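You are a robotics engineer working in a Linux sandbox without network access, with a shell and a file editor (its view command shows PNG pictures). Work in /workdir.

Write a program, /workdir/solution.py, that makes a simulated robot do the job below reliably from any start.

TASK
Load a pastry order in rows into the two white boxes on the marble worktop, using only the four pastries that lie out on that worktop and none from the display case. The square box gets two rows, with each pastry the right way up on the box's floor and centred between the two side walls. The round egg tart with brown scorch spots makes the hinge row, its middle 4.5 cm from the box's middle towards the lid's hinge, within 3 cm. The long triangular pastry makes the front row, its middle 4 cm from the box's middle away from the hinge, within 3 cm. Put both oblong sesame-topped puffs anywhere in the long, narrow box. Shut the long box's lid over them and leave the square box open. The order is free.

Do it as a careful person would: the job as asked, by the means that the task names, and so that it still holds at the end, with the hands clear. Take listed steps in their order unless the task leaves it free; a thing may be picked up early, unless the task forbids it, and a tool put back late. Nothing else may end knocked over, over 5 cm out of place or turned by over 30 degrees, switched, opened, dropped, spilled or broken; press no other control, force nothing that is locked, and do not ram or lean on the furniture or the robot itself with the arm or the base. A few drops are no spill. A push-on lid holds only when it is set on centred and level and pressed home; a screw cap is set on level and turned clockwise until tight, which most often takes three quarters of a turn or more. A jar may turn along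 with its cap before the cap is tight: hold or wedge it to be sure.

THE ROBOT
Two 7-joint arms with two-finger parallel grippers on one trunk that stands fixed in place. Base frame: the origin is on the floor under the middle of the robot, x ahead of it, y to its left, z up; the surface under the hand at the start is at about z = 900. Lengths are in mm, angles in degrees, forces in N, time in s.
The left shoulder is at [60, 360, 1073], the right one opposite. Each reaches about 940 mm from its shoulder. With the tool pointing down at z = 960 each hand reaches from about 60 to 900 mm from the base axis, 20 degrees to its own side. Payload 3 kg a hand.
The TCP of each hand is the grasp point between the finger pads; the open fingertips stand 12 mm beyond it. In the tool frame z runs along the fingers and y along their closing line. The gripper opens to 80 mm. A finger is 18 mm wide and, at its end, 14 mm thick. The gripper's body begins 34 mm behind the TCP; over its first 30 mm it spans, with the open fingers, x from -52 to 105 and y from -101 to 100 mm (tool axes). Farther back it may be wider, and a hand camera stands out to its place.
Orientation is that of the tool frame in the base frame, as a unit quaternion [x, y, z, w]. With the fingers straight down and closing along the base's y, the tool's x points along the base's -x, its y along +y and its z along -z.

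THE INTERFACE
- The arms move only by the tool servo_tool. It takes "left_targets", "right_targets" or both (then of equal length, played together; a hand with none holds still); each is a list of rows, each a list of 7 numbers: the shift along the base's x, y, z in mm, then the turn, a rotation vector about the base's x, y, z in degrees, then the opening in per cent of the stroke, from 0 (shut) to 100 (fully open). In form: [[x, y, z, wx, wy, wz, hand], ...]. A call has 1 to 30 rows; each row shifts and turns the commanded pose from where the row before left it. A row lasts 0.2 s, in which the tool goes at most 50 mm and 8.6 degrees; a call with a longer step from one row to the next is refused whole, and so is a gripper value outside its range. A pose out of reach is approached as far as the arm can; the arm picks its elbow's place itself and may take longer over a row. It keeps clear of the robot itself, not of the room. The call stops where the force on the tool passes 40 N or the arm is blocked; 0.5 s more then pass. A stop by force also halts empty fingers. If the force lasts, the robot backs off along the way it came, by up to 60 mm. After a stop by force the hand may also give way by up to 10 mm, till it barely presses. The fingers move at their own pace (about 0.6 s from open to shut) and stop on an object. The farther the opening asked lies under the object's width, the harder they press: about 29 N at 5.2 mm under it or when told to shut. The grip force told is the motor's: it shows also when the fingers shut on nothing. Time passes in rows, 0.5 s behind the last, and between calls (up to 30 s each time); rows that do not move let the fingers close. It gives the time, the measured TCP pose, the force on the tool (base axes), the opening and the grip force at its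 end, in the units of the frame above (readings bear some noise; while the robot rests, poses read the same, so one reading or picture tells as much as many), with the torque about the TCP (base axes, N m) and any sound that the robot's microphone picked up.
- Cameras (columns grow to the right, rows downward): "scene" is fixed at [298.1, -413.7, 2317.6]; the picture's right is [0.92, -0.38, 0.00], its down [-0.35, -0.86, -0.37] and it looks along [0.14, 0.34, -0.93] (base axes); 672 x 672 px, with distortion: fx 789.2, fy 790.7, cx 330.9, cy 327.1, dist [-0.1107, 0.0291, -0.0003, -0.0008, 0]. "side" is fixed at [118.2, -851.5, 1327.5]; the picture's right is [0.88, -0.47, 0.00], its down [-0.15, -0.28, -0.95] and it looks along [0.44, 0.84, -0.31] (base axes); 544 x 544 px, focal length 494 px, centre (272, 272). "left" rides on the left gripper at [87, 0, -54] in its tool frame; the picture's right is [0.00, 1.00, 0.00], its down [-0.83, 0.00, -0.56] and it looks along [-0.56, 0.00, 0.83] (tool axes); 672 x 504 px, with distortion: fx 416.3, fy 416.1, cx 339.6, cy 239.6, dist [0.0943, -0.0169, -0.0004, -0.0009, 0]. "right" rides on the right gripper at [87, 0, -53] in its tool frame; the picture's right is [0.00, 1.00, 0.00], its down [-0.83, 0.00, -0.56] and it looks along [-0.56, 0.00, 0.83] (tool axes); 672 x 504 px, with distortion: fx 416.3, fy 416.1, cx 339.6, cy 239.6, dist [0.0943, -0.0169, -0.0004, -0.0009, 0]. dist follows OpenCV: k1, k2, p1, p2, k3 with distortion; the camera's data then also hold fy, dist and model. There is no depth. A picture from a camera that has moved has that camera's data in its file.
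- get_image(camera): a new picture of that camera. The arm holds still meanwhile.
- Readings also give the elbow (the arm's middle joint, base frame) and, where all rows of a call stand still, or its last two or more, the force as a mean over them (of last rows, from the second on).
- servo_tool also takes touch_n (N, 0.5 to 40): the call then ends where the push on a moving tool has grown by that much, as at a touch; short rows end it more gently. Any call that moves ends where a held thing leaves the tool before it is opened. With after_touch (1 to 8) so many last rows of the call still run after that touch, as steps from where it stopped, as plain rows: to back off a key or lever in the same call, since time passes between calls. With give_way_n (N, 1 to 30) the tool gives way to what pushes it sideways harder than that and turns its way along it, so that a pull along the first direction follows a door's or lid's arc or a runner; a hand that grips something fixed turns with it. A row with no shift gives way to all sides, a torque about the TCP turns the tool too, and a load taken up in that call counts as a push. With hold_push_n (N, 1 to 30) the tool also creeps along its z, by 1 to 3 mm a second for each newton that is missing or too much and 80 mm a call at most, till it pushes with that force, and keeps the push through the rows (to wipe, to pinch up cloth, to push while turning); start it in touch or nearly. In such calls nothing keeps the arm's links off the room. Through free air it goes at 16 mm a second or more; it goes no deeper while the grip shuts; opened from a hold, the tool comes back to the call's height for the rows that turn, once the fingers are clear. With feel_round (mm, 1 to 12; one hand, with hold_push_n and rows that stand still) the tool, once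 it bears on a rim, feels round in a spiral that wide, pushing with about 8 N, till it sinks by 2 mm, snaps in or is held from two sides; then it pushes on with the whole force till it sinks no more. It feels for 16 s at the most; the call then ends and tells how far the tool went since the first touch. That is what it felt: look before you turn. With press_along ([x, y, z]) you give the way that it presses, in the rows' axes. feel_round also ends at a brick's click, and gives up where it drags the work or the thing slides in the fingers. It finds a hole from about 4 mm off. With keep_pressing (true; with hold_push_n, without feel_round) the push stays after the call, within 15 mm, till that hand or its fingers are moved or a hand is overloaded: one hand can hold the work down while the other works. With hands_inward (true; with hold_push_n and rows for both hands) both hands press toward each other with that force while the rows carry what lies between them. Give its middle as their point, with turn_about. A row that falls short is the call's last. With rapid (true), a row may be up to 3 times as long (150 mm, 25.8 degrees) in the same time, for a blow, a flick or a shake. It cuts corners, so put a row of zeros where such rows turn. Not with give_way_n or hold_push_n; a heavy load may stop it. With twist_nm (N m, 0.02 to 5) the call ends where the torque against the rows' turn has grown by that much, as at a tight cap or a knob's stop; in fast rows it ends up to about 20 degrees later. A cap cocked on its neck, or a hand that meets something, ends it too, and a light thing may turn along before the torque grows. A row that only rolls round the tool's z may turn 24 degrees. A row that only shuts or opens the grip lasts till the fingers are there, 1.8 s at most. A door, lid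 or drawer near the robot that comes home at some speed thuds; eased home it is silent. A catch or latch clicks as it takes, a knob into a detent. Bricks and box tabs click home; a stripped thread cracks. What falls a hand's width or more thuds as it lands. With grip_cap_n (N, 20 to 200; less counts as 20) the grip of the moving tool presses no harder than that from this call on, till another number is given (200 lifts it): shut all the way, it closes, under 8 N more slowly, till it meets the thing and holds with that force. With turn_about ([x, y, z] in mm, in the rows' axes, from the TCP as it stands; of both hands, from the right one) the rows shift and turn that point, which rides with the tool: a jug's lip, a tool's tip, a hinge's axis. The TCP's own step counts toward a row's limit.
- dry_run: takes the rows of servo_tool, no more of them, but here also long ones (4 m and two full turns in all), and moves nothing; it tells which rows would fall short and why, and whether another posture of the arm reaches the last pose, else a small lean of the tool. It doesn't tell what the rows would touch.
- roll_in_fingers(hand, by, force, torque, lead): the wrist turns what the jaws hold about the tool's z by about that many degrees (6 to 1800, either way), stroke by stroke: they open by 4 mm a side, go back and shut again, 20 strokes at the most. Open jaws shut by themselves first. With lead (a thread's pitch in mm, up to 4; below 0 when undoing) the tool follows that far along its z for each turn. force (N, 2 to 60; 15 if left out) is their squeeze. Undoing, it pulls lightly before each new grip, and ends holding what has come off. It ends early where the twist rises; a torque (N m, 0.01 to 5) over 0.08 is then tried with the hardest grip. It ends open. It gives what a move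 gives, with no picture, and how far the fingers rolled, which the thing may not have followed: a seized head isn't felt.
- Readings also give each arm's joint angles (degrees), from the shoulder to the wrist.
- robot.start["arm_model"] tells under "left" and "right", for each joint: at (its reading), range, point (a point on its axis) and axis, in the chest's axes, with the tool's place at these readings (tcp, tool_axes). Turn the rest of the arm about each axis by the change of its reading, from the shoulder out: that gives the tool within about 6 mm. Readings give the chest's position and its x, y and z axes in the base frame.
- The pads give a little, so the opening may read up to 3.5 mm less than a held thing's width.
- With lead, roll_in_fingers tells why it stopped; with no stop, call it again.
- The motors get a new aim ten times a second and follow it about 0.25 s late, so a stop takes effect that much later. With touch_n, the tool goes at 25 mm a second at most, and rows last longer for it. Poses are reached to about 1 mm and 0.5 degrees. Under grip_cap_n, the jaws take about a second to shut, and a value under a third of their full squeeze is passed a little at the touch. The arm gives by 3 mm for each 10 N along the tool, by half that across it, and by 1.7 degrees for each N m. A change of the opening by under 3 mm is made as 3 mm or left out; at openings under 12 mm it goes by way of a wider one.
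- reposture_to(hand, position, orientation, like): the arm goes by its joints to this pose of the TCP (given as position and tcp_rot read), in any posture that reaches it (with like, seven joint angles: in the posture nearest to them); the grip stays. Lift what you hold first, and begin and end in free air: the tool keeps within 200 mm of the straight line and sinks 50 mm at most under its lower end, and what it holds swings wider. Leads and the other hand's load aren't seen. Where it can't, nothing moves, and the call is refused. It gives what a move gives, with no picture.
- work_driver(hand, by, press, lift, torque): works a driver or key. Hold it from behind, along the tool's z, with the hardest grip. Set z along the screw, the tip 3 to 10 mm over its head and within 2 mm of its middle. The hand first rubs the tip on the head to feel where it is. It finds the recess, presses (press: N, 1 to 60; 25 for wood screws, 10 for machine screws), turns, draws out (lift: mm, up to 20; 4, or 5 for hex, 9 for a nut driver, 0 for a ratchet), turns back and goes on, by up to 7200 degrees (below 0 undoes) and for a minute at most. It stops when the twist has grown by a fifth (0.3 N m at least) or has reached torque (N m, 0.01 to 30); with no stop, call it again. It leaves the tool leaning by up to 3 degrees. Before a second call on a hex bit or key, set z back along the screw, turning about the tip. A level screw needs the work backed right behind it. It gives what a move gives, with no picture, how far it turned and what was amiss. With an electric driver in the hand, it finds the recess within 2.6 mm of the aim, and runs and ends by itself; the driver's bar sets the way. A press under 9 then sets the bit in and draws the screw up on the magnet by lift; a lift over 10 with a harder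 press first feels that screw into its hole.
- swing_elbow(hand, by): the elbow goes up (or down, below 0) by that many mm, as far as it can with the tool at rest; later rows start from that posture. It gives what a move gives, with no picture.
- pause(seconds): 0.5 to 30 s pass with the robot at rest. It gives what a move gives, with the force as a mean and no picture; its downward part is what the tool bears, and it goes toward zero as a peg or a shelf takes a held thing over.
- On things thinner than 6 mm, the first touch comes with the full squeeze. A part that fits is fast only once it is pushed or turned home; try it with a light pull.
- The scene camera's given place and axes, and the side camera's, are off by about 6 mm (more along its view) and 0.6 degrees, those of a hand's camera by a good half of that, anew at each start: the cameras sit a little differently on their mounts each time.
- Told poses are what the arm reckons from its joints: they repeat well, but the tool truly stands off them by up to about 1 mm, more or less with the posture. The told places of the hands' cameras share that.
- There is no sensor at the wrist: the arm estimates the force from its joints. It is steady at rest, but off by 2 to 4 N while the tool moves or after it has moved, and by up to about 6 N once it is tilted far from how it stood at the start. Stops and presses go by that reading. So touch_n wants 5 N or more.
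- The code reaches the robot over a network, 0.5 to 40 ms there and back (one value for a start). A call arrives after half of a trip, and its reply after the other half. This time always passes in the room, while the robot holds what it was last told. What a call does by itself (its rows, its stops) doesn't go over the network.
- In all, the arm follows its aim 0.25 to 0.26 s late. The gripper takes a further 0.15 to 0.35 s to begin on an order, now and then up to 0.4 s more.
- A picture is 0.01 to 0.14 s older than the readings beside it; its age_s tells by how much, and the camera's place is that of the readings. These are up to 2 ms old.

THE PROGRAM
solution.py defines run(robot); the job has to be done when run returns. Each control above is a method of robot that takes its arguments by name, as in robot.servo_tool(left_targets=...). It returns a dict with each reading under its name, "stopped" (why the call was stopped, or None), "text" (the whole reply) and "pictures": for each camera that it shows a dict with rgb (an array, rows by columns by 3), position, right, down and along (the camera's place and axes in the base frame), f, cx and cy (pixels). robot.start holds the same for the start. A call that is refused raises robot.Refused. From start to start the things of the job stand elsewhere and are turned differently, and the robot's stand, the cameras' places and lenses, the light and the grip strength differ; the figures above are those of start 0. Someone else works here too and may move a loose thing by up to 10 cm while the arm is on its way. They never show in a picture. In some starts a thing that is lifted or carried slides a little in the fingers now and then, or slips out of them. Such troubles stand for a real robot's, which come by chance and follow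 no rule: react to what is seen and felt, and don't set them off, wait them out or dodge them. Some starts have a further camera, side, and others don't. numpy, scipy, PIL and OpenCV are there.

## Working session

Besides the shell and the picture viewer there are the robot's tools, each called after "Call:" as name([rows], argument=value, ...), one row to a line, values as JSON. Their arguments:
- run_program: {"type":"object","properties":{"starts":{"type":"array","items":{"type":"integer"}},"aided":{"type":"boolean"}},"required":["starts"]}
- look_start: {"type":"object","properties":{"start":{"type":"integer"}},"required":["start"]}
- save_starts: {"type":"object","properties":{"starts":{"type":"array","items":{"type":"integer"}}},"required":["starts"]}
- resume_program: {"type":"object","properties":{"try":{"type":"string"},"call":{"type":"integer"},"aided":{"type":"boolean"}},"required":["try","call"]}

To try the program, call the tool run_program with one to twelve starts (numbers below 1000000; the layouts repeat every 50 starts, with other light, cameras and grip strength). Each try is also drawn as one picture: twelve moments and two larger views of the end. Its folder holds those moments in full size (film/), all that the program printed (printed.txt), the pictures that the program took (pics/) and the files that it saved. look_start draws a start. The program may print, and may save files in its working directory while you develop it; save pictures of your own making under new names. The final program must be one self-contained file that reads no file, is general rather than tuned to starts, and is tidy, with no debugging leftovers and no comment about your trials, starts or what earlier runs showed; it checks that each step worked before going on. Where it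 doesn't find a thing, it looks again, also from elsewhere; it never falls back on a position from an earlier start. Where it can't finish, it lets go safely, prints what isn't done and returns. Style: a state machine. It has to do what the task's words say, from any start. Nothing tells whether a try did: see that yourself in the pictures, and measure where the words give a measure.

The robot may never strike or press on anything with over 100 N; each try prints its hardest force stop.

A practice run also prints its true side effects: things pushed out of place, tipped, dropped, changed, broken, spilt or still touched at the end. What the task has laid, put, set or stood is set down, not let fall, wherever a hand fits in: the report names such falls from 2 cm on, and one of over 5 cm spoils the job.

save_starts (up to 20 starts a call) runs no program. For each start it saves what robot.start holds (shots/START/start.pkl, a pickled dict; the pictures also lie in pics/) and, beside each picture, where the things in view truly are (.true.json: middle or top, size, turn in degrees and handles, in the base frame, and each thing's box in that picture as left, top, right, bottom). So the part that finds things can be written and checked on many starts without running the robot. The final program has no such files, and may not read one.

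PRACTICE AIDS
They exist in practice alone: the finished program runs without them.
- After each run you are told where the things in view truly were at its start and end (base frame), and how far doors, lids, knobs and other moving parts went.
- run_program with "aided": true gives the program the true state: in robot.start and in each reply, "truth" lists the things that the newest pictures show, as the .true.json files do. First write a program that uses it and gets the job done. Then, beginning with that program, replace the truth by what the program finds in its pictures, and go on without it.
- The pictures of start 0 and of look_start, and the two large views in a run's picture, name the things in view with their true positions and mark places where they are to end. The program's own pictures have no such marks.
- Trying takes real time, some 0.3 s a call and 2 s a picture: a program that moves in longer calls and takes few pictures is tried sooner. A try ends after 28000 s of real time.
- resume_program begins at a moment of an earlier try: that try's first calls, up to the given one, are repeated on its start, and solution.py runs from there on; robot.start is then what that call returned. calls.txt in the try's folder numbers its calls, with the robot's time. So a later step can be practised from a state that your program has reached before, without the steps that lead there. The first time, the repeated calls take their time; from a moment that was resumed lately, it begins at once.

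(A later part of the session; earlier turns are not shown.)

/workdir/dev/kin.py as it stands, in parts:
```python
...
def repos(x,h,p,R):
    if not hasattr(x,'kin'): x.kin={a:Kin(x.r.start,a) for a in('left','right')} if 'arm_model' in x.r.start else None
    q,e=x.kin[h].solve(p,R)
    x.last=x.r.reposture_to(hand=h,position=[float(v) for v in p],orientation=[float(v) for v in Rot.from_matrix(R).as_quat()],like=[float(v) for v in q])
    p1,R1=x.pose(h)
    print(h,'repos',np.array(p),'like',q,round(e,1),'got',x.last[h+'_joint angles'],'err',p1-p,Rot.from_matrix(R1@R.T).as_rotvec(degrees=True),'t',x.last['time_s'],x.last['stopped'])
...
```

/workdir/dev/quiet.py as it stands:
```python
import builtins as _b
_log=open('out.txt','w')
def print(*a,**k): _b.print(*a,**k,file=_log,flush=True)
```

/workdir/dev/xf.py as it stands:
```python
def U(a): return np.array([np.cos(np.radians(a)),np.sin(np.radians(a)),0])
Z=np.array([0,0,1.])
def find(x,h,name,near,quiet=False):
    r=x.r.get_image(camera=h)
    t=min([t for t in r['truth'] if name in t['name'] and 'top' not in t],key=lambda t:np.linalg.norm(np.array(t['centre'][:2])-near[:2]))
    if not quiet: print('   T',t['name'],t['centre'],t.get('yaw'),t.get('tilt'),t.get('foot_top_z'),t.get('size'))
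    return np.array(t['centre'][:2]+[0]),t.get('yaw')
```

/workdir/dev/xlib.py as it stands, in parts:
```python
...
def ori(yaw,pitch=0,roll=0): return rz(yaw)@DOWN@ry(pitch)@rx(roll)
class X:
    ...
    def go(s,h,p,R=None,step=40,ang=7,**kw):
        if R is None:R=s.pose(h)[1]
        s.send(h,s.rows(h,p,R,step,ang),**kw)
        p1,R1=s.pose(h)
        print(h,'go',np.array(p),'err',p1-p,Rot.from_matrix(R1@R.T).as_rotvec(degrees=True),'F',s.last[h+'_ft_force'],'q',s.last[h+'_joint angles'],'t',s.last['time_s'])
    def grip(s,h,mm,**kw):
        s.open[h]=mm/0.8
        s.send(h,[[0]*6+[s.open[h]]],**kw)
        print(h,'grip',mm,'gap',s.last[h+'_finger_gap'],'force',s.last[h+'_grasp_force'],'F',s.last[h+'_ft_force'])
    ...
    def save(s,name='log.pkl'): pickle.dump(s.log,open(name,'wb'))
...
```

```bash
cd /workdir; for d in $(ls -d runs/* | tail -2); do echo $d; grep -v ' go \|repos\| grip ' $d/out.txt | cut -c1-700 | tr -d "'," ; done
```

```text
runs/008_start0
   T sesame pork puff [474.0 -285.0 919.0] -87.0 0 [900.0 938.0] [88.0 48.0 38.0]
steps 52.0:51.8/0.0 51.5:51.8/0.0 51.0:51.8/0.0 50.5:51.8/0.1 50.0:49.0/0.1 49.5:49.0/0.0 49.0:49.0/0.1 48.5:49.0/0.1 48.0:49.0/0.0 47.5:49.0/0.0 47.0:46.1/0.5 46.5:46.1/0.3 46.0:46.1/0.4 45.5:45.4/0.1 45.0:45.4/0.8 44.5:43.8/1.3 44.0:44.2/1.5 43.5:43.5/1.9 43.0:42.6/0.0 42.5:42.9/1.1 42.0:41.3/1.9 41.5:41.3/1.8 41.0:41.3/1.4
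steps 53.0:53.4/0.1 52.5:53.4/0.1 52.0:53.4/0.1 51.5:50.6/0.1 51.0:50.6/0.0 50.5:50.6/0.0 50.0:50.6/0.1 49.5:50.6/0.0 49.0:50.6/0.0 48.5:47.4/0.0 48.0:47.4/0.0 47.5:47.4/0.0 47.0:47.4/0.0 46.5:47.4/0.1 46.0:47.4/0.2 45.5:44.5/1.0 45.0:44.5/0.5 44.5:44.5/0.5 44.0:44.2/0.1 43.5:42.9/1.3 43.0:43.2/1.4 42.5:42.2/1.2 42.0:42.2/1.6 41.5:35.5/9.9!1  41.0:41.0/0.0
steps 54.0:54.1/0.0 53.7:54.1/0.1 53.4:54.1/0.0 53.1:54.1/0.3 52.8:54.1/0.0 52.5:54.1/0.0 52.2:51.2/0.1 51.9:51.2/0.1 51.6:51.2/0.0 51.3:51.2/0.1 51.0:51.2/0.1 50.7:51.2/0.1 50.4:51.2/0.1 50.1:51.2/0.0 49.8:51.2/0.2 49.5:51.2/0.1 49.2:48.0/0.0 48.9:48.0/0.0 48.6:48.0/0.0 48.3:48.0/0.0 48.0:48.0/0.0 47.7:48.0/0.0 47.4:48.0/0.1 47.1:48.0/0.1 46.8:48.0/0.1 46.5:48.0/0.1 46.2:45.1/0.1 45.9:45.1/0.1 45.6:45.1/0.0 45.3:45.1/0.1 45.0:45.1/0.1 44.7:45.1/0.1 44.4:45.1/0.1 44.1:45.1/0.0 43.8:45.1/0.0 43.5:45.1/0.0 43.2:42.2/1.4 42.9:42.2/0.8 42.6:42.2/0.6 42.3:42.2/0.9 42.0:42.2/0.4 41.7:42.2/0.2 41.4:40.6/1.2 41.1:40.6/1.1
ramp 0 0.5 41.0:41.0/1.1 4.5 [41.0:41.0/0.9 41.0:41.0/2.0 41.0:41.0/0.9]
ramp 0.7 0.5 41.0:41.0/2.1 15.3 [41.0:41.0/1.3 41.0:41.0/1.0 41.0:41.0/1.6]
ramp 1.4 0.5 41.0:34.9/10.6 7.8 [41.0:41.0/1.3 41.0:41.0/1.0 41.0:41.0/1.3]
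ramp 0 0.35 41.0:40.6/5.4 6.7 [41.0:35.8/2.6!1  41.0:41.0/1.1 41.0:41.0/1.6]
ramp 0.7 0.35 41.0:40.0/1.2!30 12.0 [41.0:40.0/1.0 41.0:40.0/1.4 41.0:40.0/1.6]
ramp 1.4 0.35 41.0:41.3/1.1 6.5 [41.0:41.3/1.0 41.0:41.3/0.5 41.0:41.3/1.2]
   T portuguese egg tart [656.0 321.0 915.0] -117.0 0 [900.0 931.0] [72.0 72.0 31.0]
steps 75.0:74.9/0.0 74.5:74.9/0.1 74.0:74.9/0.2 73.5:74.9/0.1 73.0:72.0/0.0 72.5:72.0/0.1 72.0:72.0/0.1 71.5:72.0/0.1 71.0:72.0/0.0 70.5:72.0/0.1 70.0:69.4/0.9!1  69.5:69.1/0.4 69.0:69.1/0.5 68.5:68.5/0.8 68.0:68.2/0.4 67.5:66.6/1.1 67.0:60.5/9.9!1  66.5:61.4/14.3 66.0:66.6/1.0 65.5:63.7/2.4!1  65.0:63.4/2.3 64.5:63.4/2.2 64.0:63.4/2.6
steps 76.0:76.2/0.0 75.5:76.2/0.0 75.0:76.2/0.1 74.5:76.2/0.1 74.0:73.0/0.1 73.5:73.0/0.0 73.0:73.0/0.1 72.5:73.0/0.0 72.0:73.0/0.0 71.5:73.0/0.1 71.0:70.1/0.3 70.5:70.1/0.2 70.0:70.1/0.3 69.5:69.4/1.1 69.0:69.4/0.0 68.5:68.2/0.0 68.0:68.5/0.8 67.5:68.2/0.8 67.0:66.9/0.1 66.5:66.2/0.0 66.0:66.2/1.0 65.5:59.8/2.0 65.0:61.8/17.9 64.5:65.0/1.5 64.0:60.5/17.5!1 
steps 77.0:76.8/0.1 76.7:76.8/0.2 76.4:76.8/0.0 76.1:76.8/0.0 75.8:76.8/0.1 75.5:76.8/0.0 75.2:76.8/0.2 74.9:76.8/0.0 74.6:73.9/0.1 74.3:73.9/0.0 74.0:73.9/0.1 73.7:73.9/0.1 73.4:73.9/0.0 73.1:73.9/0.1 72.8:73.9/0.1 72.5:73.9/0.1 72.2:73.9/0.1 71.9:73.9/0.1 71.6:71.0/0.2 71.3:71.0/0.2 71.0:71.0/0.3 70.7:71.0/0.5 70.4:70.4/0.8 70.1:70.4/0.6 69.8:69.8/0.6 69.5:69.4/0.8 69.2:69.4/0.7 68.9:69.4/1.1 68.6:69.1/0.0 68.3:63.4/12.2 68.0:67.8/1.4 67.7:67.8/0.9 67.4:67.8/0.4 67.1:67.8/0.4 66.8:66.2/1.4 66.5:66.2/1.0 66.2:66.2/1.3 65.9:66.2/1.5 65.6:65.9/1.5 65.3:65.9/1.5 65.0:65.6/1.0 64.7:65.3/0.0 64.4:58.2/10.5!1  64.1:64.6/1.6
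ramp 0 0.5 64.0:64.3/1.2 9.9 [64.0:64.3/1.2 64.0:64.3/0.9 64.0:64.3/1.8]
ramp 0.7 0.5 64.0:64.0/1.5 11.2 [64.0:64.3/2.1 64.0:64.0/1.5 64.0:64.0/1.5]
ramp 1.4 0.5 64.0:64.6/1.3 11.6 [64.0:64.6/0.0 64.0:58.9/13.1 64.0:64.3/0.6]
ramp 0 0.35 64.0:63.7/1.7!28 7.4 [64.0:63.7/1.9 64.0:63.7/2.2 64.0:63.7/1.7]
ramp 0.7 0.35 64.0:64.0/1.4!30 8.1 [64.0:64.0/1.3 64.0:64.0/1.6 64.0:64.0/1.6]
ramp 1.4 0.35 64.0:66.6/0.7!22 10.0 [64.0:57.9/11.1!1  64.0:64.3/1.3 64.0:64.3/1.9]
   T curry puff [471.0 408.0 918.0] -86.0 0 [900.0 936.0] [155.0 76.0 36.0]
steps 75.5:76.2/0.4 75.0:76.2/0.3 74.5:76.2/0.1 74.0:73.3/0.9 73.5:73.3/0.2 73.0:73.3/0.6 72.5:73.0/0.1 72.0:66.2/10.2 71.5:71.7/1.0 71.0:71.0/0.1 70.5:62.4/4.5 70.0:64.3/10.8!1  69.5:69.8/0.7 69.0:69.1/1.3 68.5:61.8/7.9!1  68.0:67.5/1.2 67.5:60.8/8.6!1  67.0:66.6/2.2 66.5:66.6/1.8 66.0:66.6/2.1
steps 76.5:76.5/0.0 76.0:76.5/0.0 75.5:76.5/0.2 75.0:76.5/0.1 74.5:73.6/0.0 74.0:73.6/0.5 73.5:73.6/1.0 73.0:73.0/0.2 72.5:73.0/0.2 72.0:71.0/0.6 71.5:71.0/0.5 71.0:71.0/0.8 70.5:70.4/1.1 70.0:70.4/0.9 69.5:69.4/0.3 69.0:68.2/2.1 68.5:61.8/8.0!1  68.0:68.2/1.4 67.5:67.5/1.0 67.0:67.5/1.3 66.5:66.6/0.0 66.0:61.4/13.9!1 
steps 77.5:80.0/0.1 77.2:80.0/0.1 76.9:77.1/0.0 76.6:77.1/0.1 76.3:77.1/0.0 76.0:77.1/0.1 75.7:77.1/0.0 75.4:77.1/0.1 75.1:74.2/0.6 74.8:74.2/0.5 74.5:74.2/0.1 74.2:74.2/0.1 73.9:74.2/0.0 73.6:74.2/0.2 73.3:73.0/0.1 73.0:73.3/0.6 72.7:73.3/0.1 72.4:73.3/0.3 72.1:71.4/0.6 71.8:71.4/0.4 71.5:71.4/0.5 71.2:71.4/0.7 70.9:71.4/0.4 70.6:71.4/0.5 70.3:70.4/0.0 70.0:70.7/0.4 69.7:69.1/0.9 69.4:69.1/1.2 69.1:69.1/1.4 68.8:69.1/1.2 68.5:68.5/1.3 68.2:68.5/1.0 67.9:67.8/1.1 67.6:67.8/1.4 67.3:67.5/1.4 67.0:67.5/1.8 66.7:66.6/0.1 66.4:67.2/1.8 66.1:65.9/2.0
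ramp 0 0.5 66.0:62.1/16.0 6.6 [66.0:66.2/1.1 66.0:66.6/2.3 66.0:66.6/2.2]
ramp 0.7 0.5 66.0:59.8/7.1!16 10.1 [66.0:66.2/1.4 66.0:66.6/2.1 66.0:66.6/2.0]
ramp 1.4 0.5 66.0:59.8/9.3!19 6.2 [66.0:66.6/2.4 66.0:66.2/2.0 66.0:66.2/2.1]
ramp 0 0.35 66.0:61.1/7.2!18 10.2 [66.0:59.5/8.6!1  66.0:66.6/2.2 66.0:66.6/2.1]
ramp 0.7 0.35 66.0:61.1/7.1!20 4.8 [66.0:65.3/2.0!1  66.0:65.3/1.6 66.0:65.3/2.0]
ramp 1.4 0.35 66.0:70.4/0.8!14 3.2 [66.0:66.6/1.3!1  66.0:66.6/1.8 66.0:66.6/1.3]
runs/008_start50
   T sesame pork puff [473.0 -285.0 919.0] -87.0 0 [900.0 938.0] [88.0 48.0 38.0]
steps 52.0:52.1/0.0 51.5:52.1/0.0 51.0:52.1/0.1 50.5:52.1/0.1 50.0:48.8/0.0 49.5:48.8/0.1 49.0:48.8/0.0 48.5:48.8/0.1 48.0:48.8/0.2 47.5:48.8/0.0 47.0:46.2/0.9 46.5:46.2/0.8 46.0:46.2/0.7 45.5:45.5/0.3 45.0:44.9/0.7 44.5:44.9/1.1 44.0:43.6/0.1 43.5:43.6/1.1 43.0:42.9/1.4 42.5:42.9/0.7 42.0:41.9/0.1 41.5:35.0/12.9 41.0:40.9/1.9
steps 53.0:53.1/0.0 52.5:53.1/0.1 52.0:53.1/0.1 51.5:53.1/0.1 51.0:50.2/0.1 50.5:50.2/0.1 50.0:50.2/0.0 49.5:50.2/0.0 49.0:50.2/0.1 48.5:50.2/0.1 48.0:46.9/0.1 47.5:46.9/0.0 47.0:46.9/0.0 46.5:46.9/0.0 46.0:46.9/0.0 45.5:46.9/0.1 45.0:43.9/0.3 44.5:43.9/0.1 44.0:43.9/0.1 43.5:43.6/0.1 43.0:42.9/0.5 42.5:42.9/1.2 42.0:41.2/0.9 41.5:41.2/1.3 41.0:41.2/0.6
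steps 54.0:54.1/0.1 53.7:54.1/0.0 53.4:54.1/0.0 53.1:54.1/0.1 52.8:54.1/0.1 52.5:54.1/0.1 52.2:51.2/0.1 51.9:51.2/0.1 51.6:51.2/0.0 51.3:51.2/0.0 51.0:51.2/0.0 50.7:51.2/0.0 50.4:51.2/0.0 50.1:51.2/0.0 49.8:51.2/0.2 49.5:51.2/0.1 49.2:48.2/0.0 48.9:48.2/0.1 48.6:48.2/0.1 48.3:48.2/0.0 48.0:48.2/0.1 47.7:48.2/0.0 47.4:48.2/0.0 47.1:48.2/0.1 46.8:48.2/0.0 46.5:48.2/0.2 46.2:45.2/0.1 45.9:45.2/0.1 45.6:45.2/0.0 45.3:45.2/0.0 45.0:45.2/0.0 44.7:45.2/0.0 44.4:45.2/0.1 44.1:45.2/0.1 43.8:45.2/0.0 43.5:45.2/0.0 43.2:42.2/0.9 42.9:42.2/0.8 42.6:42.2/0.6 42.3:42.2/0.5 42.0:42.2/0.8 41.7:42.2/0.8 41.4:40.6/1.9 41.1:40.6/1.5
ramp 0 0.5 41.0:40.6/1.5 4.3 [41.0:40.6/1.5 41.0:40.6/1.8 41.0:40.6/1.5]
ramp 0.7 0.5 41.0:40.9/2.0 10.9 [41.0:40.9/1.4 41.0:40.9/1.5 41.0:40.9/1.4]
ramp 1.4 0.5 41.0:39.9/1.3 11.8 [41.0:39.9/2.2 41.0:39.9/1.5 41.0:39.9/1.5]
ramp 0 0.35 41.0:41.2/1.3 16.1 [41.0:41.2/1.3 41.0:41.2/1.6 41.0:41.2/0.7]
ramp 0.7 0.35 41.0:40.9/1.6 12.8 [41.0:40.9/1.7 41.0:40.9/0.8 41.0:40.9/1.1]
ramp 1.4 0.35 41.0:40.9/4.5 12.0 [41.0:40.3/2.5!1  41.0:40.3/1.9 41.0:40.3/1.4]
   T portuguese egg tart [656.0 321.0 915.0] -117.0 0 [900.0 931.0] [72.0 72.0 31.0]
steps 75.0:74.9/0.1 74.5:74.9/0.1 74.0:74.9/0.1 73.5:74.9/0.2 73.0:71.9/0.0 72.5:71.9/0.1 72.0:71.9/0.1 71.5:71.9/0.1 71.0:71.9/0.1 70.5:71.9/0.1 70.0:69.0/0.3 69.5:69.0/0.1 69.0:69.0/0.8 68.5:68.3/1.3 68.0:66.0/31.9 67.5:67.7/1.3 67.0:67.7/1.1 66.5:66.0/1.9 66.0:66.0/1.5 65.5:66.0/2.0 65.0:64.7/0.0 64.5:57.4/11.6!1  64.0:64.0/1.5
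steps 76.0:75.9/0.0 75.5:75.9/0.1 75.0:75.9/0.1 74.5:75.9/0.0 74.0:72.9/0.1 73.5:72.9/0.0 73.0:72.9/0.1 72.5:72.9/0.2 72.0:72.9/0.0 71.5:72.9/0.0 71.0:70.0/0.1 70.5:70.0/0.4 70.0:70.0/0.2 69.5:69.6/0.5 69.0:70.0/0.5 68.5:67.0/1.0 68.0:67.0/1.2 67.5:67.0/1.0 67.0:67.0/1.1 66.5:66.7/0.8 66.0:66.0/0.1!1  65.5:58.4/11.4 65.0:65.3/1.7 64.5:64.0/2.4 64.0:57.4/12.5!1 
steps 77.0:76.9/0.0 76.7:76.9/0.1 76.4:76.9/0.0 76.1:76.9/0.0 75.8:76.9/0.0 75.5:76.9/0.0 75.2:76.9/0.0 74.9:76.9/0.1 74.6:73.9/0.0 74.3:73.9/0.1 74.0:73.9/0.0 73.7:73.9/0.1 73.4:73.9/0.0 73.1:73.9/0.1 72.8:73.9/0.0 72.5:73.9/0.0 72.2:73.9/0.0 71.9:73.9/0.0 71.6:71.0/0.1 71.3:71.0/0.1 71.0:71.0/0.1 70.7:71.0/0.1 70.4:71.0/0.0 70.1:71.0/0.0 69.8:71.0/0.1 69.5:71.0/0.1 69.2:71.0/0.1 68.9:71.0/0.0 68.6:68.0/0.3!1  68.3:68.3/0.4 68.0:68.3/0.7 67.7:68.3/0.6 67.4:67.3/1.1 67.1:67.3/1.0 66.8:66.7/1.1 66.5:66.7/1.4 66.2:66.7/1.2 65.9:66.7/1.3 65.6:65.3/1.6 65.3:65.7/1.4 65.0:65.0/2.1 64.7:65.0/1.4 64.4:64.4/2.1 64.1:64.4/1.4
ramp 0 0.5 64.0:64.4/1.6 15.2 [64.0:64.0/0.7 64.0:64.4/2.5 64.0:64.4/2.3]
ramp 0.7 0.5 64.0:64.7/1.9 11.5 [64.0:64.4/2.5 64.0:64.4/2.1 64.0:64.4/1.6]
ramp 1.4 0.5 64.0:62.4/2.7!22 12.1 [64.0:62.7/3.0 64.0:62.7/2.7 64.0:62.7/2.7]
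ramp 0 0.35 64.0:65.3/2.0!17 3.6 [64.0:64.7/1.7 64.0:64.0/2.1 64.0:64.0/1.6]
ramp 0.7 0.35 64.0:64.7/10.8 17.8 [64.0:59.1/18.2!1  64.0:63.0/4.9 64.0:64.4/1.9]
ramp 1.4 0.35 64.0:64.7/2.0 13.8 [64.0:64.7/1.8 64.0:64.7/1.8 64.0:64.7/1.9]
   T curry puff [471.0 408.0 918.0] -86.0 0 [900.0 936.0] [155.0 76.0 36.0]
steps 75.5:75.6/0.2 75.0:75.6/0.1 74.5:75.6/0.7 74.0:75.6/0.1 73.5:72.9/0.8 73.0:72.9/0.8 72.5:72.9/0.8 72.0:71.0/0.8!1  71.5:71.3/1.3 71.0:71.3/0.9 70.5:71.0/1.3 70.0:69.3/1.3 69.5:68.3/1.9!1  69.0:68.6/1.6 68.5:68.3/1.7 68.0:68.3/1.9 67.5:67.0/1.9 67.0:67.0/2.3 66.5:66.7/0.1 66.0:65.3/2.4
steps 76.5:76.6/0.1 76.0:76.6/0.1 75.5:76.6/0.0 75.0:76.6/0.1 74.5:73.6/0.8 74.0:73.6/0.4 73.5:73.6/0.4 73.0:72.6/0.8 72.5:72.6/0.0 72.0:71.9/0.6 71.5:71.9/0.5 71.0:70.0/1.1 70.5:70.0/0.9 70.0:70.0/1.3 69.5:69.6/1.2 69.0:70.0/1.3 68.5:69.0/1.9 68.0:68.6/1.2 67.5:67.3/1.8 67.0:67.3/2.1 66.5:66.7/0.0 66.0:65.3/2.5
steps 77.5:79.9/0.1 77.2:79.9/0.1 76.9:76.9/0.0 76.6:76.9/0.1 76.3:76.9/0.0 76.0:76.9/0.1 75.7:76.9/0.1 75.4:76.9/0.1 75.1:73.9/0.1 74.8:73.9/0.1 74.5:73.9/0.1 74.2:73.9/0.1 73.9:73.9/0.0 73.6:73.9/0.1 73.3:73.9/0.0 73.0:73.9/0.1 72.7:73.9/0.0 72.4:73.9/0.1 72.1:71.0/0.4 71.8:71.0/0.8 71.5:71.0/0.9 71.2:71.0/0.8 70.9:71.0/0.5 70.6:71.0/0.6 70.3:70.6/0.6 70.0:70.6/0.8 69.7:70.0/1.2 69.4:70.0/0.8 69.1:68.3/0.9 68.8:68.3/1.2 68.5:68.3/1.0 68.2:68.3/1.7 67.9:68.3/1.8 67.6:68.3/1.4 67.3:66.7/1.5 67.0:66.7/1.9 66.7:66.7/2.0 66.4:66.7/1.9 66.1:72.9/0.1
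ramp 0 0.5 66.0:66.0/2.0 10.3 [66.0:66.0/2.7 66.0:66.0/1.7 66.0:66.0/1.9]
ramp 0.7 0.5 66.0:65.3/2.2 7.4 [66.0:65.3/2.4 66.0:65.3/2.5 66.0:65.3/2.2]
ramp 1.4 0.5 66.0:66.0/2.0 13.3 [66.0:66.0/1.9 66.0:66.0/2.5 66.0:66.0/1.9]
ramp 0 0.35 66.0:67.0/2.0 17.0 [66.0:66.3/2.1 66.0:66.3/2.1 66.0:66.3/1.8]
ramp 0.7 0.35 66.0:66.0/1.5!20 12.2 [66.0:66.0/2.1 66.0:66.0/2.0 66.0:66.0/2.1]
ramp 1.4 0.35 66.0:66.3/1.9!22 15.5 [66.0:66.3/1.7 66.0:66.3/2.2 66.0:66.3/1.9]
```

```bash
cd /workdir
cat > dev/x7.py <<'E'
def run(robot):
    x=X(robot)
    for h,name,c,yaw,op,pres,z in [('right','sesame',(474,-285,0),93,56,(48,47,49),920),('left','tart',(656,321,0),0,80,(72,71,73),920),('left','curry',(471,408,0),-86,80,(75,74,76),919)]:
        c=np.array(c,float);R=ori(yaw)
        repos(x,h,c+Z*1180,R)
        x.go(h,c+Z*1010,R);c,y=find(x,h,name,c,True)
        if name=='sesame': R=ori(y+180)
        x.grip(h,op)
        x.go(h,c+Z*965,R);c,y=find(x,h,name,c,True)
        x.go(h,c+Z*z,R,step=10,touch_n=5)
        def send(g,n=1):
            t=x.last['time_s'];r=robot.servo_tool(**{h+'_targets':[[0,0,0,0,0,0,float(g)/0.8]]*n});x.last=r
            return r[h+'_finger_gap'],r[h+'_grasp_force'],r['time_s']-t
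        for st in (2.5,3,3.5,4.2):
            for pre in pres:
                out=[]
                for rep in range(4):
                    g0=send(pre)[0];a=send(pre-st);b=send(pre-st,4)
                    out.append(f"{g0-pre:+.1f}|{a[0]-pre+st:+.1f},{b[0]-pre+st:+.1f}/{b[1]}"+(f"({a[2]:.1f}s)" if a[2]>1.6 else ''))
                    send(op)
                print(name[0],pre,pre-st,' '.join(out))
        x.go(h,c+Z*1180,R)
E
cat dev/quiet.py dev/xlib.py dev/kin.py dev/xf.py dev/x7.py > solution.py
```

```text
(no output)
```

Call:
run_program(starts=[0,100], aided=true)

```text
start 0: the program ran to its end; ended at 720 s after 600 calls; force stops 0; side effects: none; picture: runs/009_start0/film.png
truly, at the start (base frame, mm): portuguese egg tart middle [656.0, 321.0, 915.0], turned -117.0 degrees; four-tart box top [636.0, 88.0, 901.0], turned -86.0 degrees; curry puff middle [471.0, 408.0, 918.0], turned -86.0 degrees; sesame pork puff middle [664.0, -48.0, 919.0], turned -162.0 degrees; long puff box top [705.0, -308.0, 901.0], turned -86.0 degrees; sesame pork puff middle [474.0, -285.0, 919.0], turned -87.0 degrees; long puff box lid middle [762.0, -304.0, 1008.0], turned to 98.0 degrees (shut 0.0, open 115.0); four-tart box lid middle [767.0, 97.0, 1038.0], turned to 115.0 degrees (shut 0.0, open 115.0); four-tart box middle [636.0, 88.0, 925.0], turned -86.0 degrees; long puff box middle [705.0, -308.0, 926.0], turned -86.0 degrees
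truly, at the end (base frame, mm): portuguese egg tart middle [656.0, 320.0, 915.0], turned -118.0 degrees; four-tart box top [636.0, 88.0, 901.0], turned -86.0 degrees; curry puff middle [469.0, 405.0, 918.0], turned -85.0 degrees; sesame pork puff middle [664.0, -48.0, 919.0], turned -162.0 degrees; long puff box top [705.0, -308.0, 901.0], turned -86.0 degrees; sesame pork puff middle [474.0, -278.0, 919.0], turned -89.0 degrees; long puff box lid middle [762.0, -304.0, 1008.0], turned to 98.0 degrees (shut 0.0, open 115.0); long puff box middle [705.0, -308.0, 926.0], turned -86.0 degrees; tongs middle [676.0, -536.0, 915.0], turned 4.0 degrees; four-tart box middle [636.0, 88.0, 925.0], turned -86.0 degrees
truly, parts that move: long puff box lid turns from 0 (shut) to 115 (open) degrees: 98 at the start, 98 to 98 on the way, 98 at the end; four-tart box lid turns from 0 (shut) to 115 (open) degrees: 115 at the start, 115 to 115 on the way, 115 at the end

start 100: the program ran to its end; ended at 665 s after 600 calls; force stops 0; side effects: none; picture: runs/009_start100/film.png
truly, at the start (base frame, mm): portuguese egg tart middle [656.0, 321.0, 915.0], turned -117.0 degrees; four-tart box top [636.0, 88.0, 901.0], turned -86.0 degrees; curry puff middle [471.0, 408.0, 918.0], turned -86.0 degrees; sesame pork puff middle [664.0, -48.0, 919.0], turned -163.0 degrees; long puff box top [704.0, -308.0, 901.0], turned -86.0 degrees; sesame pork puff middle [473.0, -285.0, 919.0], turned -87.0 degrees; long puff box lid middle [762.0, -304.0, 1008.0], turned to 98.0 degrees (shut 0.0, open 115.0); long puff box middle [704.0, -308.0, 926.0], turned -86.0 degrees; four-tart box lid middle [767.0, 97.0, 1038.0], turned to 115.0 degrees (shut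 0.0, open 115.0); four-tart box middle [636.0, 88.0, 925.0], turned -86.0 degrees; tongs middle [676.0, -536.0, 915.0], turned 4.0 degrees
truly, at the end (base frame, mm): portuguese egg tart middle [653.0, 321.0, 915.0], turned -123.0 degrees; four-tart box top [636.0, 88.0, 901.0], turned -86.0 degrees; curry puff middle [468.0, 406.0, 918.0], turned -86.0 degrees; sesame pork puff middle [664.0, -48.0, 919.0], turned -163.0 degrees; long puff box top [704.0, -308.0, 901.0], turned -86.0 degrees; sesame pork puff middle [544.0, -337.0, 919.0], turned -94.0 degrees; long puff box lid middle [762.0, -304.0, 1008.0], turned to 98.0 degrees (shut 0.0, open 115.0); long puff box middle [704.0, -308.0, 926.0], turned -86.0 degrees; tongs middle [676.0, -536.0, 915.0], turned 4.0 degrees; four-tart box middle [636.0, 88.0, 925.0], turned -86.0 degrees
truly, parts that move: long puff box lid turns from 0 (shut) to 115 (open) degrees: 98 at the start, 98 to 98 on the way, 98 at the end; four-tart box lid turns from 0 (shut) to 115 (open) degrees: 115 at the start, 115 to 115 on the way, 115 at the end
```

```bash
cd /workdir; for d in $(ls -d runs/* | tail -2); do echo $d; grep -v ' go \|repos\| grip ' $d/out.txt | cut -c1-700 | tr -d "'" ; done
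```

```text
runs/009_start0
s 48 45.5 +0.0|-0.4,-0.4/0.1 +0.3|-0.1,-0.1/1.0 +0.3|-1.3,-1.3/0.6 +0.0|-0.1,-0.4/0.7
s 47 44.5 +0.4|-0.7,-0.7/1.5 -0.3|-6.7,-1.9/3.6 +0.4|-0.7,-0.7/0.5 -0.3|-1.3,-1.3/0.7
s 49 46.5 +0.0|-0.1,-0.4/0.5 +0.3|-0.1,-0.1/0.6 +0.3|+0.2,+0.2/0.8 -0.4|-0.7,-0.7/0.6
s 48 45 -0.3|-1.2,-1.2/0.6 -0.3|-0.2,-0.2/0.1 +0.0|-1.5,-1.5/0.7 -0.6|-0.2,-0.2/0.7
s 47 44 -0.3|-6.9,+0.2/0.8 +0.0|-6.6,-0.2/0.5 -0.3|-2.4,-0.8/1.0 +0.4|-1.1,-1.1/0.8
s 49 46 +0.0|+0.1,+0.1/0.3 +0.0|+0.1,+0.4/0.4 +0.3|+0.4,+0.4/0.8 +0.3|+0.4,+0.4/0.1
s 48 44.5 +0.3|-1.0,-1.3/0.8 +0.3|+0.0,+0.0/0.7 +0.3|-7.1,+0.3/0.3 +0.0|-7.4,+0.3/0.5
s 47 43.5 +0.0|-6.4,-0.9/1.3 +0.4|-0.6,-0.6/1.1 -0.3|-6.7,+0.0/0.7 +0.4|-0.6,-0.6/1.1
s 49 45.5 -0.4|+0.3,+0.3/0.5 +0.0|+0.6,+0.6/0.1 +0.0|-2.0,+1.2/0.1 -0.4|+0.3,+0.3/0.1
s 48 43.8 -0.3|-1.2,-1.2/1.4 -0.3|-0.9,-0.9/1.1 -0.3|-7.0,-0.3/0.8 -0.3|-1.2,-1.6/1.6
s 47 42.8 +0.4|-6.6,+0.1/0.9 -0.3|-0.9,-0.9/1.2 +0.0|-6.6,-0.2/0.9 -0.3|-0.9,-0.9/1.8
s 49 44.8 +0.0|+0.3,+0.3/0.6(5.5s) +0.0|+0.3,+0.3/0.7(5.5s) +0.3|+0.6,+0.6/0.6(5.5s) +0.3|+0.6,+0.6/0.2
t 72 69.5 +0.0|-0.7,-1.0/1.1 -0.3|-5.8,+0.6/0.5 +0.0|-0.4,-0.4/0.6 +0.0|-0.4,-0.4/0.2
t 71 68.5 +0.0|-0.3,-0.3/0.7 +0.0|-7.1,+0.3/0.6 +0.0|-7.1,+0.3/0.3 +0.0|-1.3,-1.3/1.1
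t 73 70.5 +0.0|-0.4,-0.4/0.1 +0.0|-0.4,-0.4/0.6 +0.0|-0.4,-0.4/0.4 +0.0|-0.4,-0.4/0.4
t 72 69 +0.0|-6.9,+0.1/0.6 +0.0|-6.9,+0.4/0.6 +0.0|-0.8,-1.2/0.9 +0.0|-0.8,-1.2/0.4
t 71 68 +0.0|-2.1,-0.5/0.0 -0.3|-6.9,+0.5/0.4 +0.0|-6.6,+0.2/1.0 +0.0|-0.2,-0.2/0.8
t 73 70 +0.0|-1.5,-1.5/0.4 +0.0|-7.0,+0.1/0.5 +0.0|-7.0,-0.2/0.5 +0.0|-1.5,-1.8/1.0
t 72 68.5 +0.0|-0.3,-0.3/1.1 +0.0|-0.7,-1.0/0.9 -0.3|-4.5,+0.0/0.2 +0.0|-0.7,-0.7/0.9
t 71 67.5 -0.3|-1.9,+0.3/0.2 +0.0|-1.9,+0.7/0.1 +0.0|-2.5,+0.0/1.0 +0.0|-0.9,-0.9/1.2
t 73 69.5 -0.4|-7.1,-0.1/0.5 -0.4|-1.0,-1.0/0.4 +0.0|-1.0,-1.0/0.2 +0.0|-1.0,-1.0/0.7
t 72 67.8 +0.0|-1.6,-1.9/0.9 +0.0|-1.6,-7.0/6.7 -0.3|+10.0,-1.2/1.5 +0.0|-0.6,-0.6/1.0
t 71 66.8 +0.0|-2.8,-0.2/0.8 -0.3|-2.2,-6.6/1.9 +0.0|-3.1,-0.9/1.1 +0.0|-2.8,+0.1/1.3
t 73 68.8 +0.0|-1.0,-1.0/0.9 +0.0|-1.3,-1.6/1.8 +0.0|-1.6,-1.6/1.2 +0.0|-1.0,-1.0/0.6
c 75 72.5 -0.1|+0.1,+0.1/0.9 -0.4|+0.5,+0.5/0.9 +0.2|-1.8,+0.1/0.0 +0.2|-1.8,-2.7/1.6
c 74 71.5 -1.7|-0.1,-0.1/0.5(1.6s) -1.7|-2.7,-0.1/0.8 -1.7|-8.1,-0.1/0.7(1.8s) -1.7|-0.1,-0.1/0.8
c 76 73.5 +0.2|-0.5,-0.5/0.6 +0.2|-0.2,-0.5/0.2 +0.2|-0.5,-0.2/0.1 +0.2|-0.2,-0.5/0.7
c 75 72 +0.2|-2.6,+0.3/0.1 +0.2|-2.2,-1.0/0.7 +0.2|-2.2,-1.0/0.4 +0.2|-2.6,+0.0/0.1
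c 74 71 -1.7|+1.0,+0.0/0.5(1.7s) +0.2|+0.0,+0.0/0.4 +0.2|-2.2,-8.3/4.3 -0.1|-7.6,+0.4/0.8
c 76 73 +0.2|-1.3,-1.3/0.7 -0.2|-1.3,-1.3/0.6 -0.2|-1.3,-1.3/1.2 -0.2|-1.0,-1.0/0.7
c 75 71.5 +0.2|-0.1,-0.1/1.1(1.6s) +0.2|-4.6,+0.2/1.1 -0.1|-2.1,-0.5/1.0 +0.2|-0.1,+0.2/0.5(1.7s)
c 74 70.5 -0.4|-2.0,+0.5/0.0 -0.1|-1.7,-3.0/1.8 -0.1|-7.1,-0.1/0.0 -1.7|-2.7,-0.7/1.2
c 76 72.5 +0.2|-0.2,-0.2/0.3 +0.2|-0.2,-0.2/0.7 +0.2|-0.2,-0.2/0.6 +0.2|-0.2,-0.2/0.7
c 75 70.8 +0.2|+0.6,-1.7/1.8(2.0s) -0.1|-7.4,-0.1/1.3 -0.1|-2.3,-0.7/1.1 +0.2|-3.0,-4.6/3.4
c 74 69.8 -1.7|-7.4,-0.0/0.3 +1.2|-6.8,-0.0/1.5 +0.2|-2.6,-0.4/0.3 +1.2|-3.2,+0.3/1.3
c 76 71.8 +0.2|-7.8,+0.2/0.1 -0.2|-7.5,+0.5/0.7 +0.2|-7.2,+0.2/1.0 +0.2|-7.2,+0.2/0.7
runs/009_start100
STOPPED stopped in row 5 (right hand): the force on the tool changed by as much as was asked; the commanded pose now lies on the rows line, as far along as the tool got
s 48 45.5 +0.0|-0.6,-0.6/0.0 +0.0|-0.6,-0.6/0.0 +0.0|-0.6,-0.6/0.0 +0.0|-0.6,-0.6/0.0
s 47 44.5 -0.2|-0.8,-0.8/0.2 -0.2|-0.8,-0.8/0.1 -0.2|-0.8,-0.8/0.0 -0.2|-0.8,-0.8/0.0
s 49 46.5 -0.2|-0.9,-0.9/0.1 -0.2|-0.9,-0.9/0.0 -0.2|-0.9,-0.9/0.0 -0.2|-0.9,-0.9/0.0
s 48 45 +0.0|-0.1,-0.1/0.1 +0.0|-0.1,-0.1/0.2 +0.0|-0.1,-0.1/0.0 +0.0|-0.1,-0.1/0.1
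s 47 44 -0.2|-0.3,-0.3/0.0 -0.2|-0.3,-0.3/0.0 -0.2|-0.3,-0.3/0.0 -0.2|-0.3,-0.3/0.0
s 49 46 -0.2|-0.4,-0.4/0.1 -0.2|-0.4,-0.4/0.0 -0.2|-0.4,-0.4/0.1 -0.2|-0.4,-0.4/0.1
s 48 44.5 +0.0|+0.4,+0.4/0.1 +0.0|+0.4,+0.4/0.1 +0.0|+0.4,+0.4/0.1 +0.0|+0.4,+0.4/0.1
s 47 43.5 -0.2|+0.2,+0.2/0.1 -0.2|+0.2,+0.2/0.1 -0.2|+0.2,+0.2/0.0 -0.2|+0.2,+0.2/0.0
s 49 45.5 -0.2|+0.1,+0.1/0.0 -0.2|+0.1,+0.1/0.1 -0.2|+0.1,+0.1/0.0 -0.2|+0.1,+0.1/0.0
s 48 43.8 +0.0|-0.1,-0.1/0.0 +0.0|-0.1,-0.1/0.1 +0.0|-0.1,-0.1/0.1 +0.0|-0.1,-0.1/0.1
s 47 42.8 -0.2|+0.1,+0.1/0.0 -0.2|+0.1,+0.1/0.0 -0.2|+0.1,+0.1/0.0 -0.2|+0.1,+0.1/0.1
s 49 44.8 -0.2|+0.1,+0.1/0.0 -0.2|+0.1,+0.1/0.1 -0.2|+0.1,+0.1/0.1 -0.2|+0.1,+0.1/0.0
t 72 69.5 +0.2|-0.5,-0.5/0.7 +0.2|-0.5,-0.5/0.8 +0.2|-0.5,-0.5/0.4 +0.2|-0.5,-0.5/1.3
t 71 68.5 +0.0|+0.1,-0.3/0.8 +0.4|+0.1,-0.3/1.0 +0.0|+0.1,-0.3/0.7 +0.0|+0.1,-0.3/0.1
t 73 70.5 -0.1|-0.3,-0.3/0.4 -0.1|-0.3,-0.3/0.5 -0.1|-0.3,-0.3/0.6 -0.1|-0.3,-0.3/0.3
t 72 69 +0.2|+0.4,+0.0/1.2 +0.2|+0.4,+0.0/0.7 +0.2|+0.4,+0.0/0.5 +0.2|+0.4,+0.0/0.3
t 71 68 +0.0|-0.1,-0.5/0.8 -0.4|+0.2,-0.1/0.5 +0.0|-0.1,-0.5/1.0 +0.0|-0.5,-0.5/0.9
t 73 70 -0.1|+0.2,+0.2/0.9 -0.1|+0.2,+0.2/0.2 -0.1|+0.2,+0.2/0.3 -0.1|+0.2,+0.2/0.2
t 72 68.5 +0.2|-0.3,-0.3/0.9 +0.2|-0.3,-0.3/1.2 +0.2|+0.1,-0.3/1.2 +0.2|-0.3,-0.3/0.6
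t 71 67.5 +0.0|+0.0,+0.0/1.1 +0.0|+0.0,+0.0/1.0 +0.0|+0.0,+0.0/1.0 +0.0|+0.0,+0.0/1.2
t 73 69.5 -0.1|-0.9,-1.3/1.0 -0.1|-7.1,-0.1/0.6 -0.1|-0.9,-1.3/1.1 -0.1|-1.3,-1.3/1.5
t 72 67.8 +0.2|+0.1,+0.1/0.9(1.7s) -0.2|+0.4,+0.4/0.7 +0.2|+0.1,+0.1/1.2 -0.2|+0.8,+0.4/1.2
t 71 66.8 +0.0|+0.3,-6.0/9.9 +0.0|-4.8,+0.3/1.0 +0.0|+1.1,-2.1/3.1 -0.4|+0.3,+0.3/1.0
t 73 68.8 -0.1|+0.2,-6.4/9.1 -0.1|-1.7,-0.2/1.0 -0.5|+0.2,+0.2/0.3 -0.1|+0.2,+0.2/0.8
c 75 72.5 +0.3|+0.0,+0.0/0.7 +0.3|+0.0,-0.3/0.8 +0.3|-0.3,+0.0/0.7 +0.3|+0.0,+0.0/0.2
c 74 71.5 +0.1|+0.3,-0.1/1.5 +0.1|+0.3,-0.1/1.0 +0.1|+0.3,-0.1/0.9 +0.1|-0.1,-0.1/0.8
c 76 73.5 +0.0|-0.2,-0.2/0.0 +0.0|-0.2,-0.2/0.5 +0.0|-0.2,-0.2/0.4 +0.0|-0.2,-0.2/0.5
c 75 72 +0.3|-0.6,-0.6/0.8 +0.3|-0.6,-0.6/1.0 +0.3|-0.6,-0.6/1.2 +0.3|-0.6,-0.6/0.8
c 74 71 +0.1|-0.4,-0.4/1.2 -0.3|+0.4,+0.0/1.2 +0.1|-0.4,-0.4/1.3 -0.3|+0.4,+0.0/1.1
c 76 73 +0.0|+0.3,+0.3/1.0 +0.0|+0.3,+0.3/0.4 +0.0|+0.3,+0.3/0.8 +0.0|+0.3,+0.3/1.0
c 75 71.5 +0.3|+0.3,-0.1/0.9 +0.3|-0.1,-0.1/1.1 +0.3|-0.1,-0.1/0.5 +0.3|-0.1,-0.1/0.9
c 74 70.5 +0.1|-0.7,-0.7/1.2 -0.3|+0.1,-0.3/1.3 +0.1|-0.7,-0.7/1.9 -0.3|+0.1,-0.3/0.8
c 76 72.5 +0.0|-0.3,-0.3/0.9 +0.0|-0.3,-0.3/0.9 +0.0|+0.0,-0.3/0.8 +0.0|-0.3,-0.3/0.9
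c 75 70.8 +0.3|-0.2,-0.2/1.1 -0.1|-0.6,-0.6/1.7 +0.3|+0.2,-0.2/1.5 -0.1|-0.6,-0.6/1.1
c 74 69.8 +0.1|-0.0,-0.0/1.0 -0.3|-0.0,-0.4/1.7 +0.1|-0.8,-1.2/2.0 +0.1|-0.4,-0.4/1.6
c 76 71.8 -0.3|-0.0,-0.0/1.2 +0.0|+0.4,-7.4/6.6 +0.0|-0.0,-0.4/1.4 -0.3|-0.8,-0.8/0.9
```

```bash
cd /workdir
cat > dev/x8.py <<'E'
def run(robot):
    x=X(robot)
    h,name,c,yaw='right','sesame',(474,-285,0),93
    c=np.array(c,float);R=ori(yaw)
    repos(x,h,c+Z*1180,R)
    x.go(h,c+Z*1010,R);c,y=find(x,h,name,c)
    x.go(h,c+Z*965,R);c,y=find(x,h,name,c)
    x.go(h,c+Z*965,R);c,y=find(x,h,name,c)
    for mode,g,off in (('w',43,0),('w',42,12),('w',41,12),('w',40,12),('c',44,0),('c',43.5,0),('c',43.5,6)):
        print('=====',mode,g,off)
        R=ori(y+180);p=c+Z*920+R[:,0]*off
        x.grip(h,60);x.go(h,p+Z*40,R);x.go(h,p,R,step=10);x.grip(h,48)
        if mode=='w':
            x.go(h,p+Z*30,R,step=10);x.grip(h,g);x.grip(h,g+1.4)
            x.go(h,p+Z*14,R,step=3);print('   ',x.last[h+'_finger_gap'],x.last[h+'_grasp_force'],x.last[h+'_ft_force'])
            x.go(h,p-Z*2,R,step=3);print('   ',x.last[h+'_finger_gap'],x.last[h+'_grasp_force'],x.last[h+'_ft_force']);find(x,h,name,c)
        else:
            x.grip(h,g);r=robot.pause(seconds=2);print('    ',r[h+'_finger_gap'],r[h+'_grasp_force'])
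        x.go(h,p+Z*17,R,step=5);find(x,h,name,c)
        for k in range(2): x.go(h,p+Z*17+[50,80,0],R,step=48);x.go(h,p+Z*17,R,step=48)
        r=robot.pause(seconds=15);print('    up',r[h+'_finger_gap'],r[h+'_grasp_force']);find(x,h,name,c)
        x.go(h,p,R,step=5)
        x.grip(h,60);c,y=find(x,h,name,c,True)
    x.save()
E
cat dev/quiet.py dev/xlib.py dev/kin.py dev/xf.py dev/x8.py > solution.py
```

```text
(no output)
```

Call:
run_program(starts=[0,100], aided=true)

```text
start 0: the program ran to its end; ended at 238 s after 142 calls; force stops 0; side effects: none; picture: runs/010_start0/film.png
truly, at the start (base frame, mm): portuguese egg tart middle [656.0, 321.0, 915.0], turned -117.0 degrees; four-tart box top [636.0, 88.0, 901.0], turned -86.0 degrees; curry puff middle [471.0, 408.0, 918.0], turned -86.0 degrees; sesame pork puff middle [664.0, -48.0, 919.0], turned -162.0 degrees; long puff box top [705.0, -308.0, 901.0], turned -86.0 degrees; sesame pork puff middle [474.0, -285.0, 919.0], turned -87.0 degrees; long puff box lid middle [762.0, -304.0, 1008.0], turned to 98.0 degrees (shut 0.0, open 115.0); four-tart box lid middle [767.0, 97.0, 1038.0], turned to 115.0 degrees (shut 0.0, open 115.0); four-tart box middle [636.0, 88.0, 925.0], turned -86.0 degrees; long puff box middle [705.0, -308.0, 926.0], turned -86.0 degrees
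truly, at the end (base frame, mm): portuguese egg tart middle [656.0, 321.0, 915.0], turned -117.0 degrees; four-tart box top [636.0, 88.0, 901.0], turned -86.0 degrees; curry puff middle [471.0, 408.0, 918.0], turned -86.0 degrees; sesame pork puff middle [664.0, -48.0, 919.0], turned -162.0 degrees; long puff box top [705.0, -308.0, 901.0], turned -86.0 degrees; sesame pork puff middle [468.0, -310.0, 919.0], turned -105.0 degrees; long puff box lid middle [762.0, -304.0, 1008.0], turned to 98.0 degrees (shut 0.0, open 115.0); long puff box middle [705.0, -308.0, 926.0], turned -86.0 degrees; four-tart box lid middle [767.0, 97.0, 1038.0], turned to 115.0 degrees (shut 0.0, open 115.0); tongs middle [676.0, -536.0, 915.0], turned 4.0 degrees; four-tart box middle [636.0, 88.0, 925.0], turned -86.0 degrees; deep steel pan middle [666.0, -55.0, 713.0], turned -86.0 degrees
truly, parts that move: long puff box lid turns from 0 (shut) to 115 (open) degrees: 98 at the start, 98 to 98 on the way, 98 at the end; four-tart box lid turns from 0 (shut) to 115 (open) degrees: 115 at the start, 115 to 115 on the way, 115 at the end

start 100: the program ran to its end; ended at 240 s after 142 calls; force stops 0; side effects: none; picture: runs/010_start100/film.png
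truly, at the start (base frame, mm): portuguese egg tart middle [656.0, 321.0, 915.0], turned -117.0 degrees; four-tart box top [636.0, 88.0, 901.0], turned -86.0 degrees; curry puff middle [471.0, 408.0, 918.0], turned -86.0 degrees; sesame pork puff middle [664.0, -48.0, 919.0], turned -163.0 degrees; long puff box top [704.0, -308.0, 901.0], turned -86.0 degrees; sesame pork puff middle [473.0, -285.0, 919.0], turned -87.0 degrees; long puff box lid middle [762.0, -304.0, 1008.0], turned to 98.0 degrees (shut 0.0, open 115.0); long puff box middle [704.0, -308.0, 926.0], turned -86.0 degrees; four-tart box lid middle [767.0, 97.0, 1038.0], turned to 115.0 degrees (shut 0.0, open 115.0); four-tart box middle [636.0, 88.0, 925.0], turned -86.0 degrees; tongs middle [676.0, -536.0, 915.0], turned 4.0 degrees
truly, at the end (base frame, mm): portuguese egg tart middle [656.0, 321.0, 915.0], turned -117.0 degrees; four-tart box top [636.0, 88.0, 901.0], turned -86.0 degrees; curry puff middle [471.0, 408.0, 918.0], turned -86.0 degrees; sesame pork puff middle [664.0, -43.0, 919.0], turned -169.0 degrees; long puff box top [705.0, -308.0, 901.0], turned -86.0 degrees; sesame pork puff middle [607.0, -152.0, 919.0], turned -123.0 degrees; long puff box lid middle [763.0, -304.0, 1008.0], turned to 98.0 degrees (shut 0.0, open 115.0); long puff box middle [705.0, -308.0, 926.0], turned -86.0 degrees; deep steel pan middle [666.0, -55.0, 713.0], turned -86.0 degrees; four-tart box middle [636.0, 88.0, 925.0], turned -86.0 degrees; four-tart box lid middle [767.0, 97.0, 1038.0], turned to 115.0 degrees (shut 0.0, open 115.0); tongs middle [676.0, -536.0, 915.0], turned 4.0 degrees
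truly, parts that move: long puff box lid turns from 0 (shut) to 115 (open) degrees: 98 at the start, 98 to 98 on the way, 98 at the end; four-tart box lid turns from 0 (shut) to 115 (open) degrees: 115 at the start, 115 to 115 on the way, 115 at the end
```

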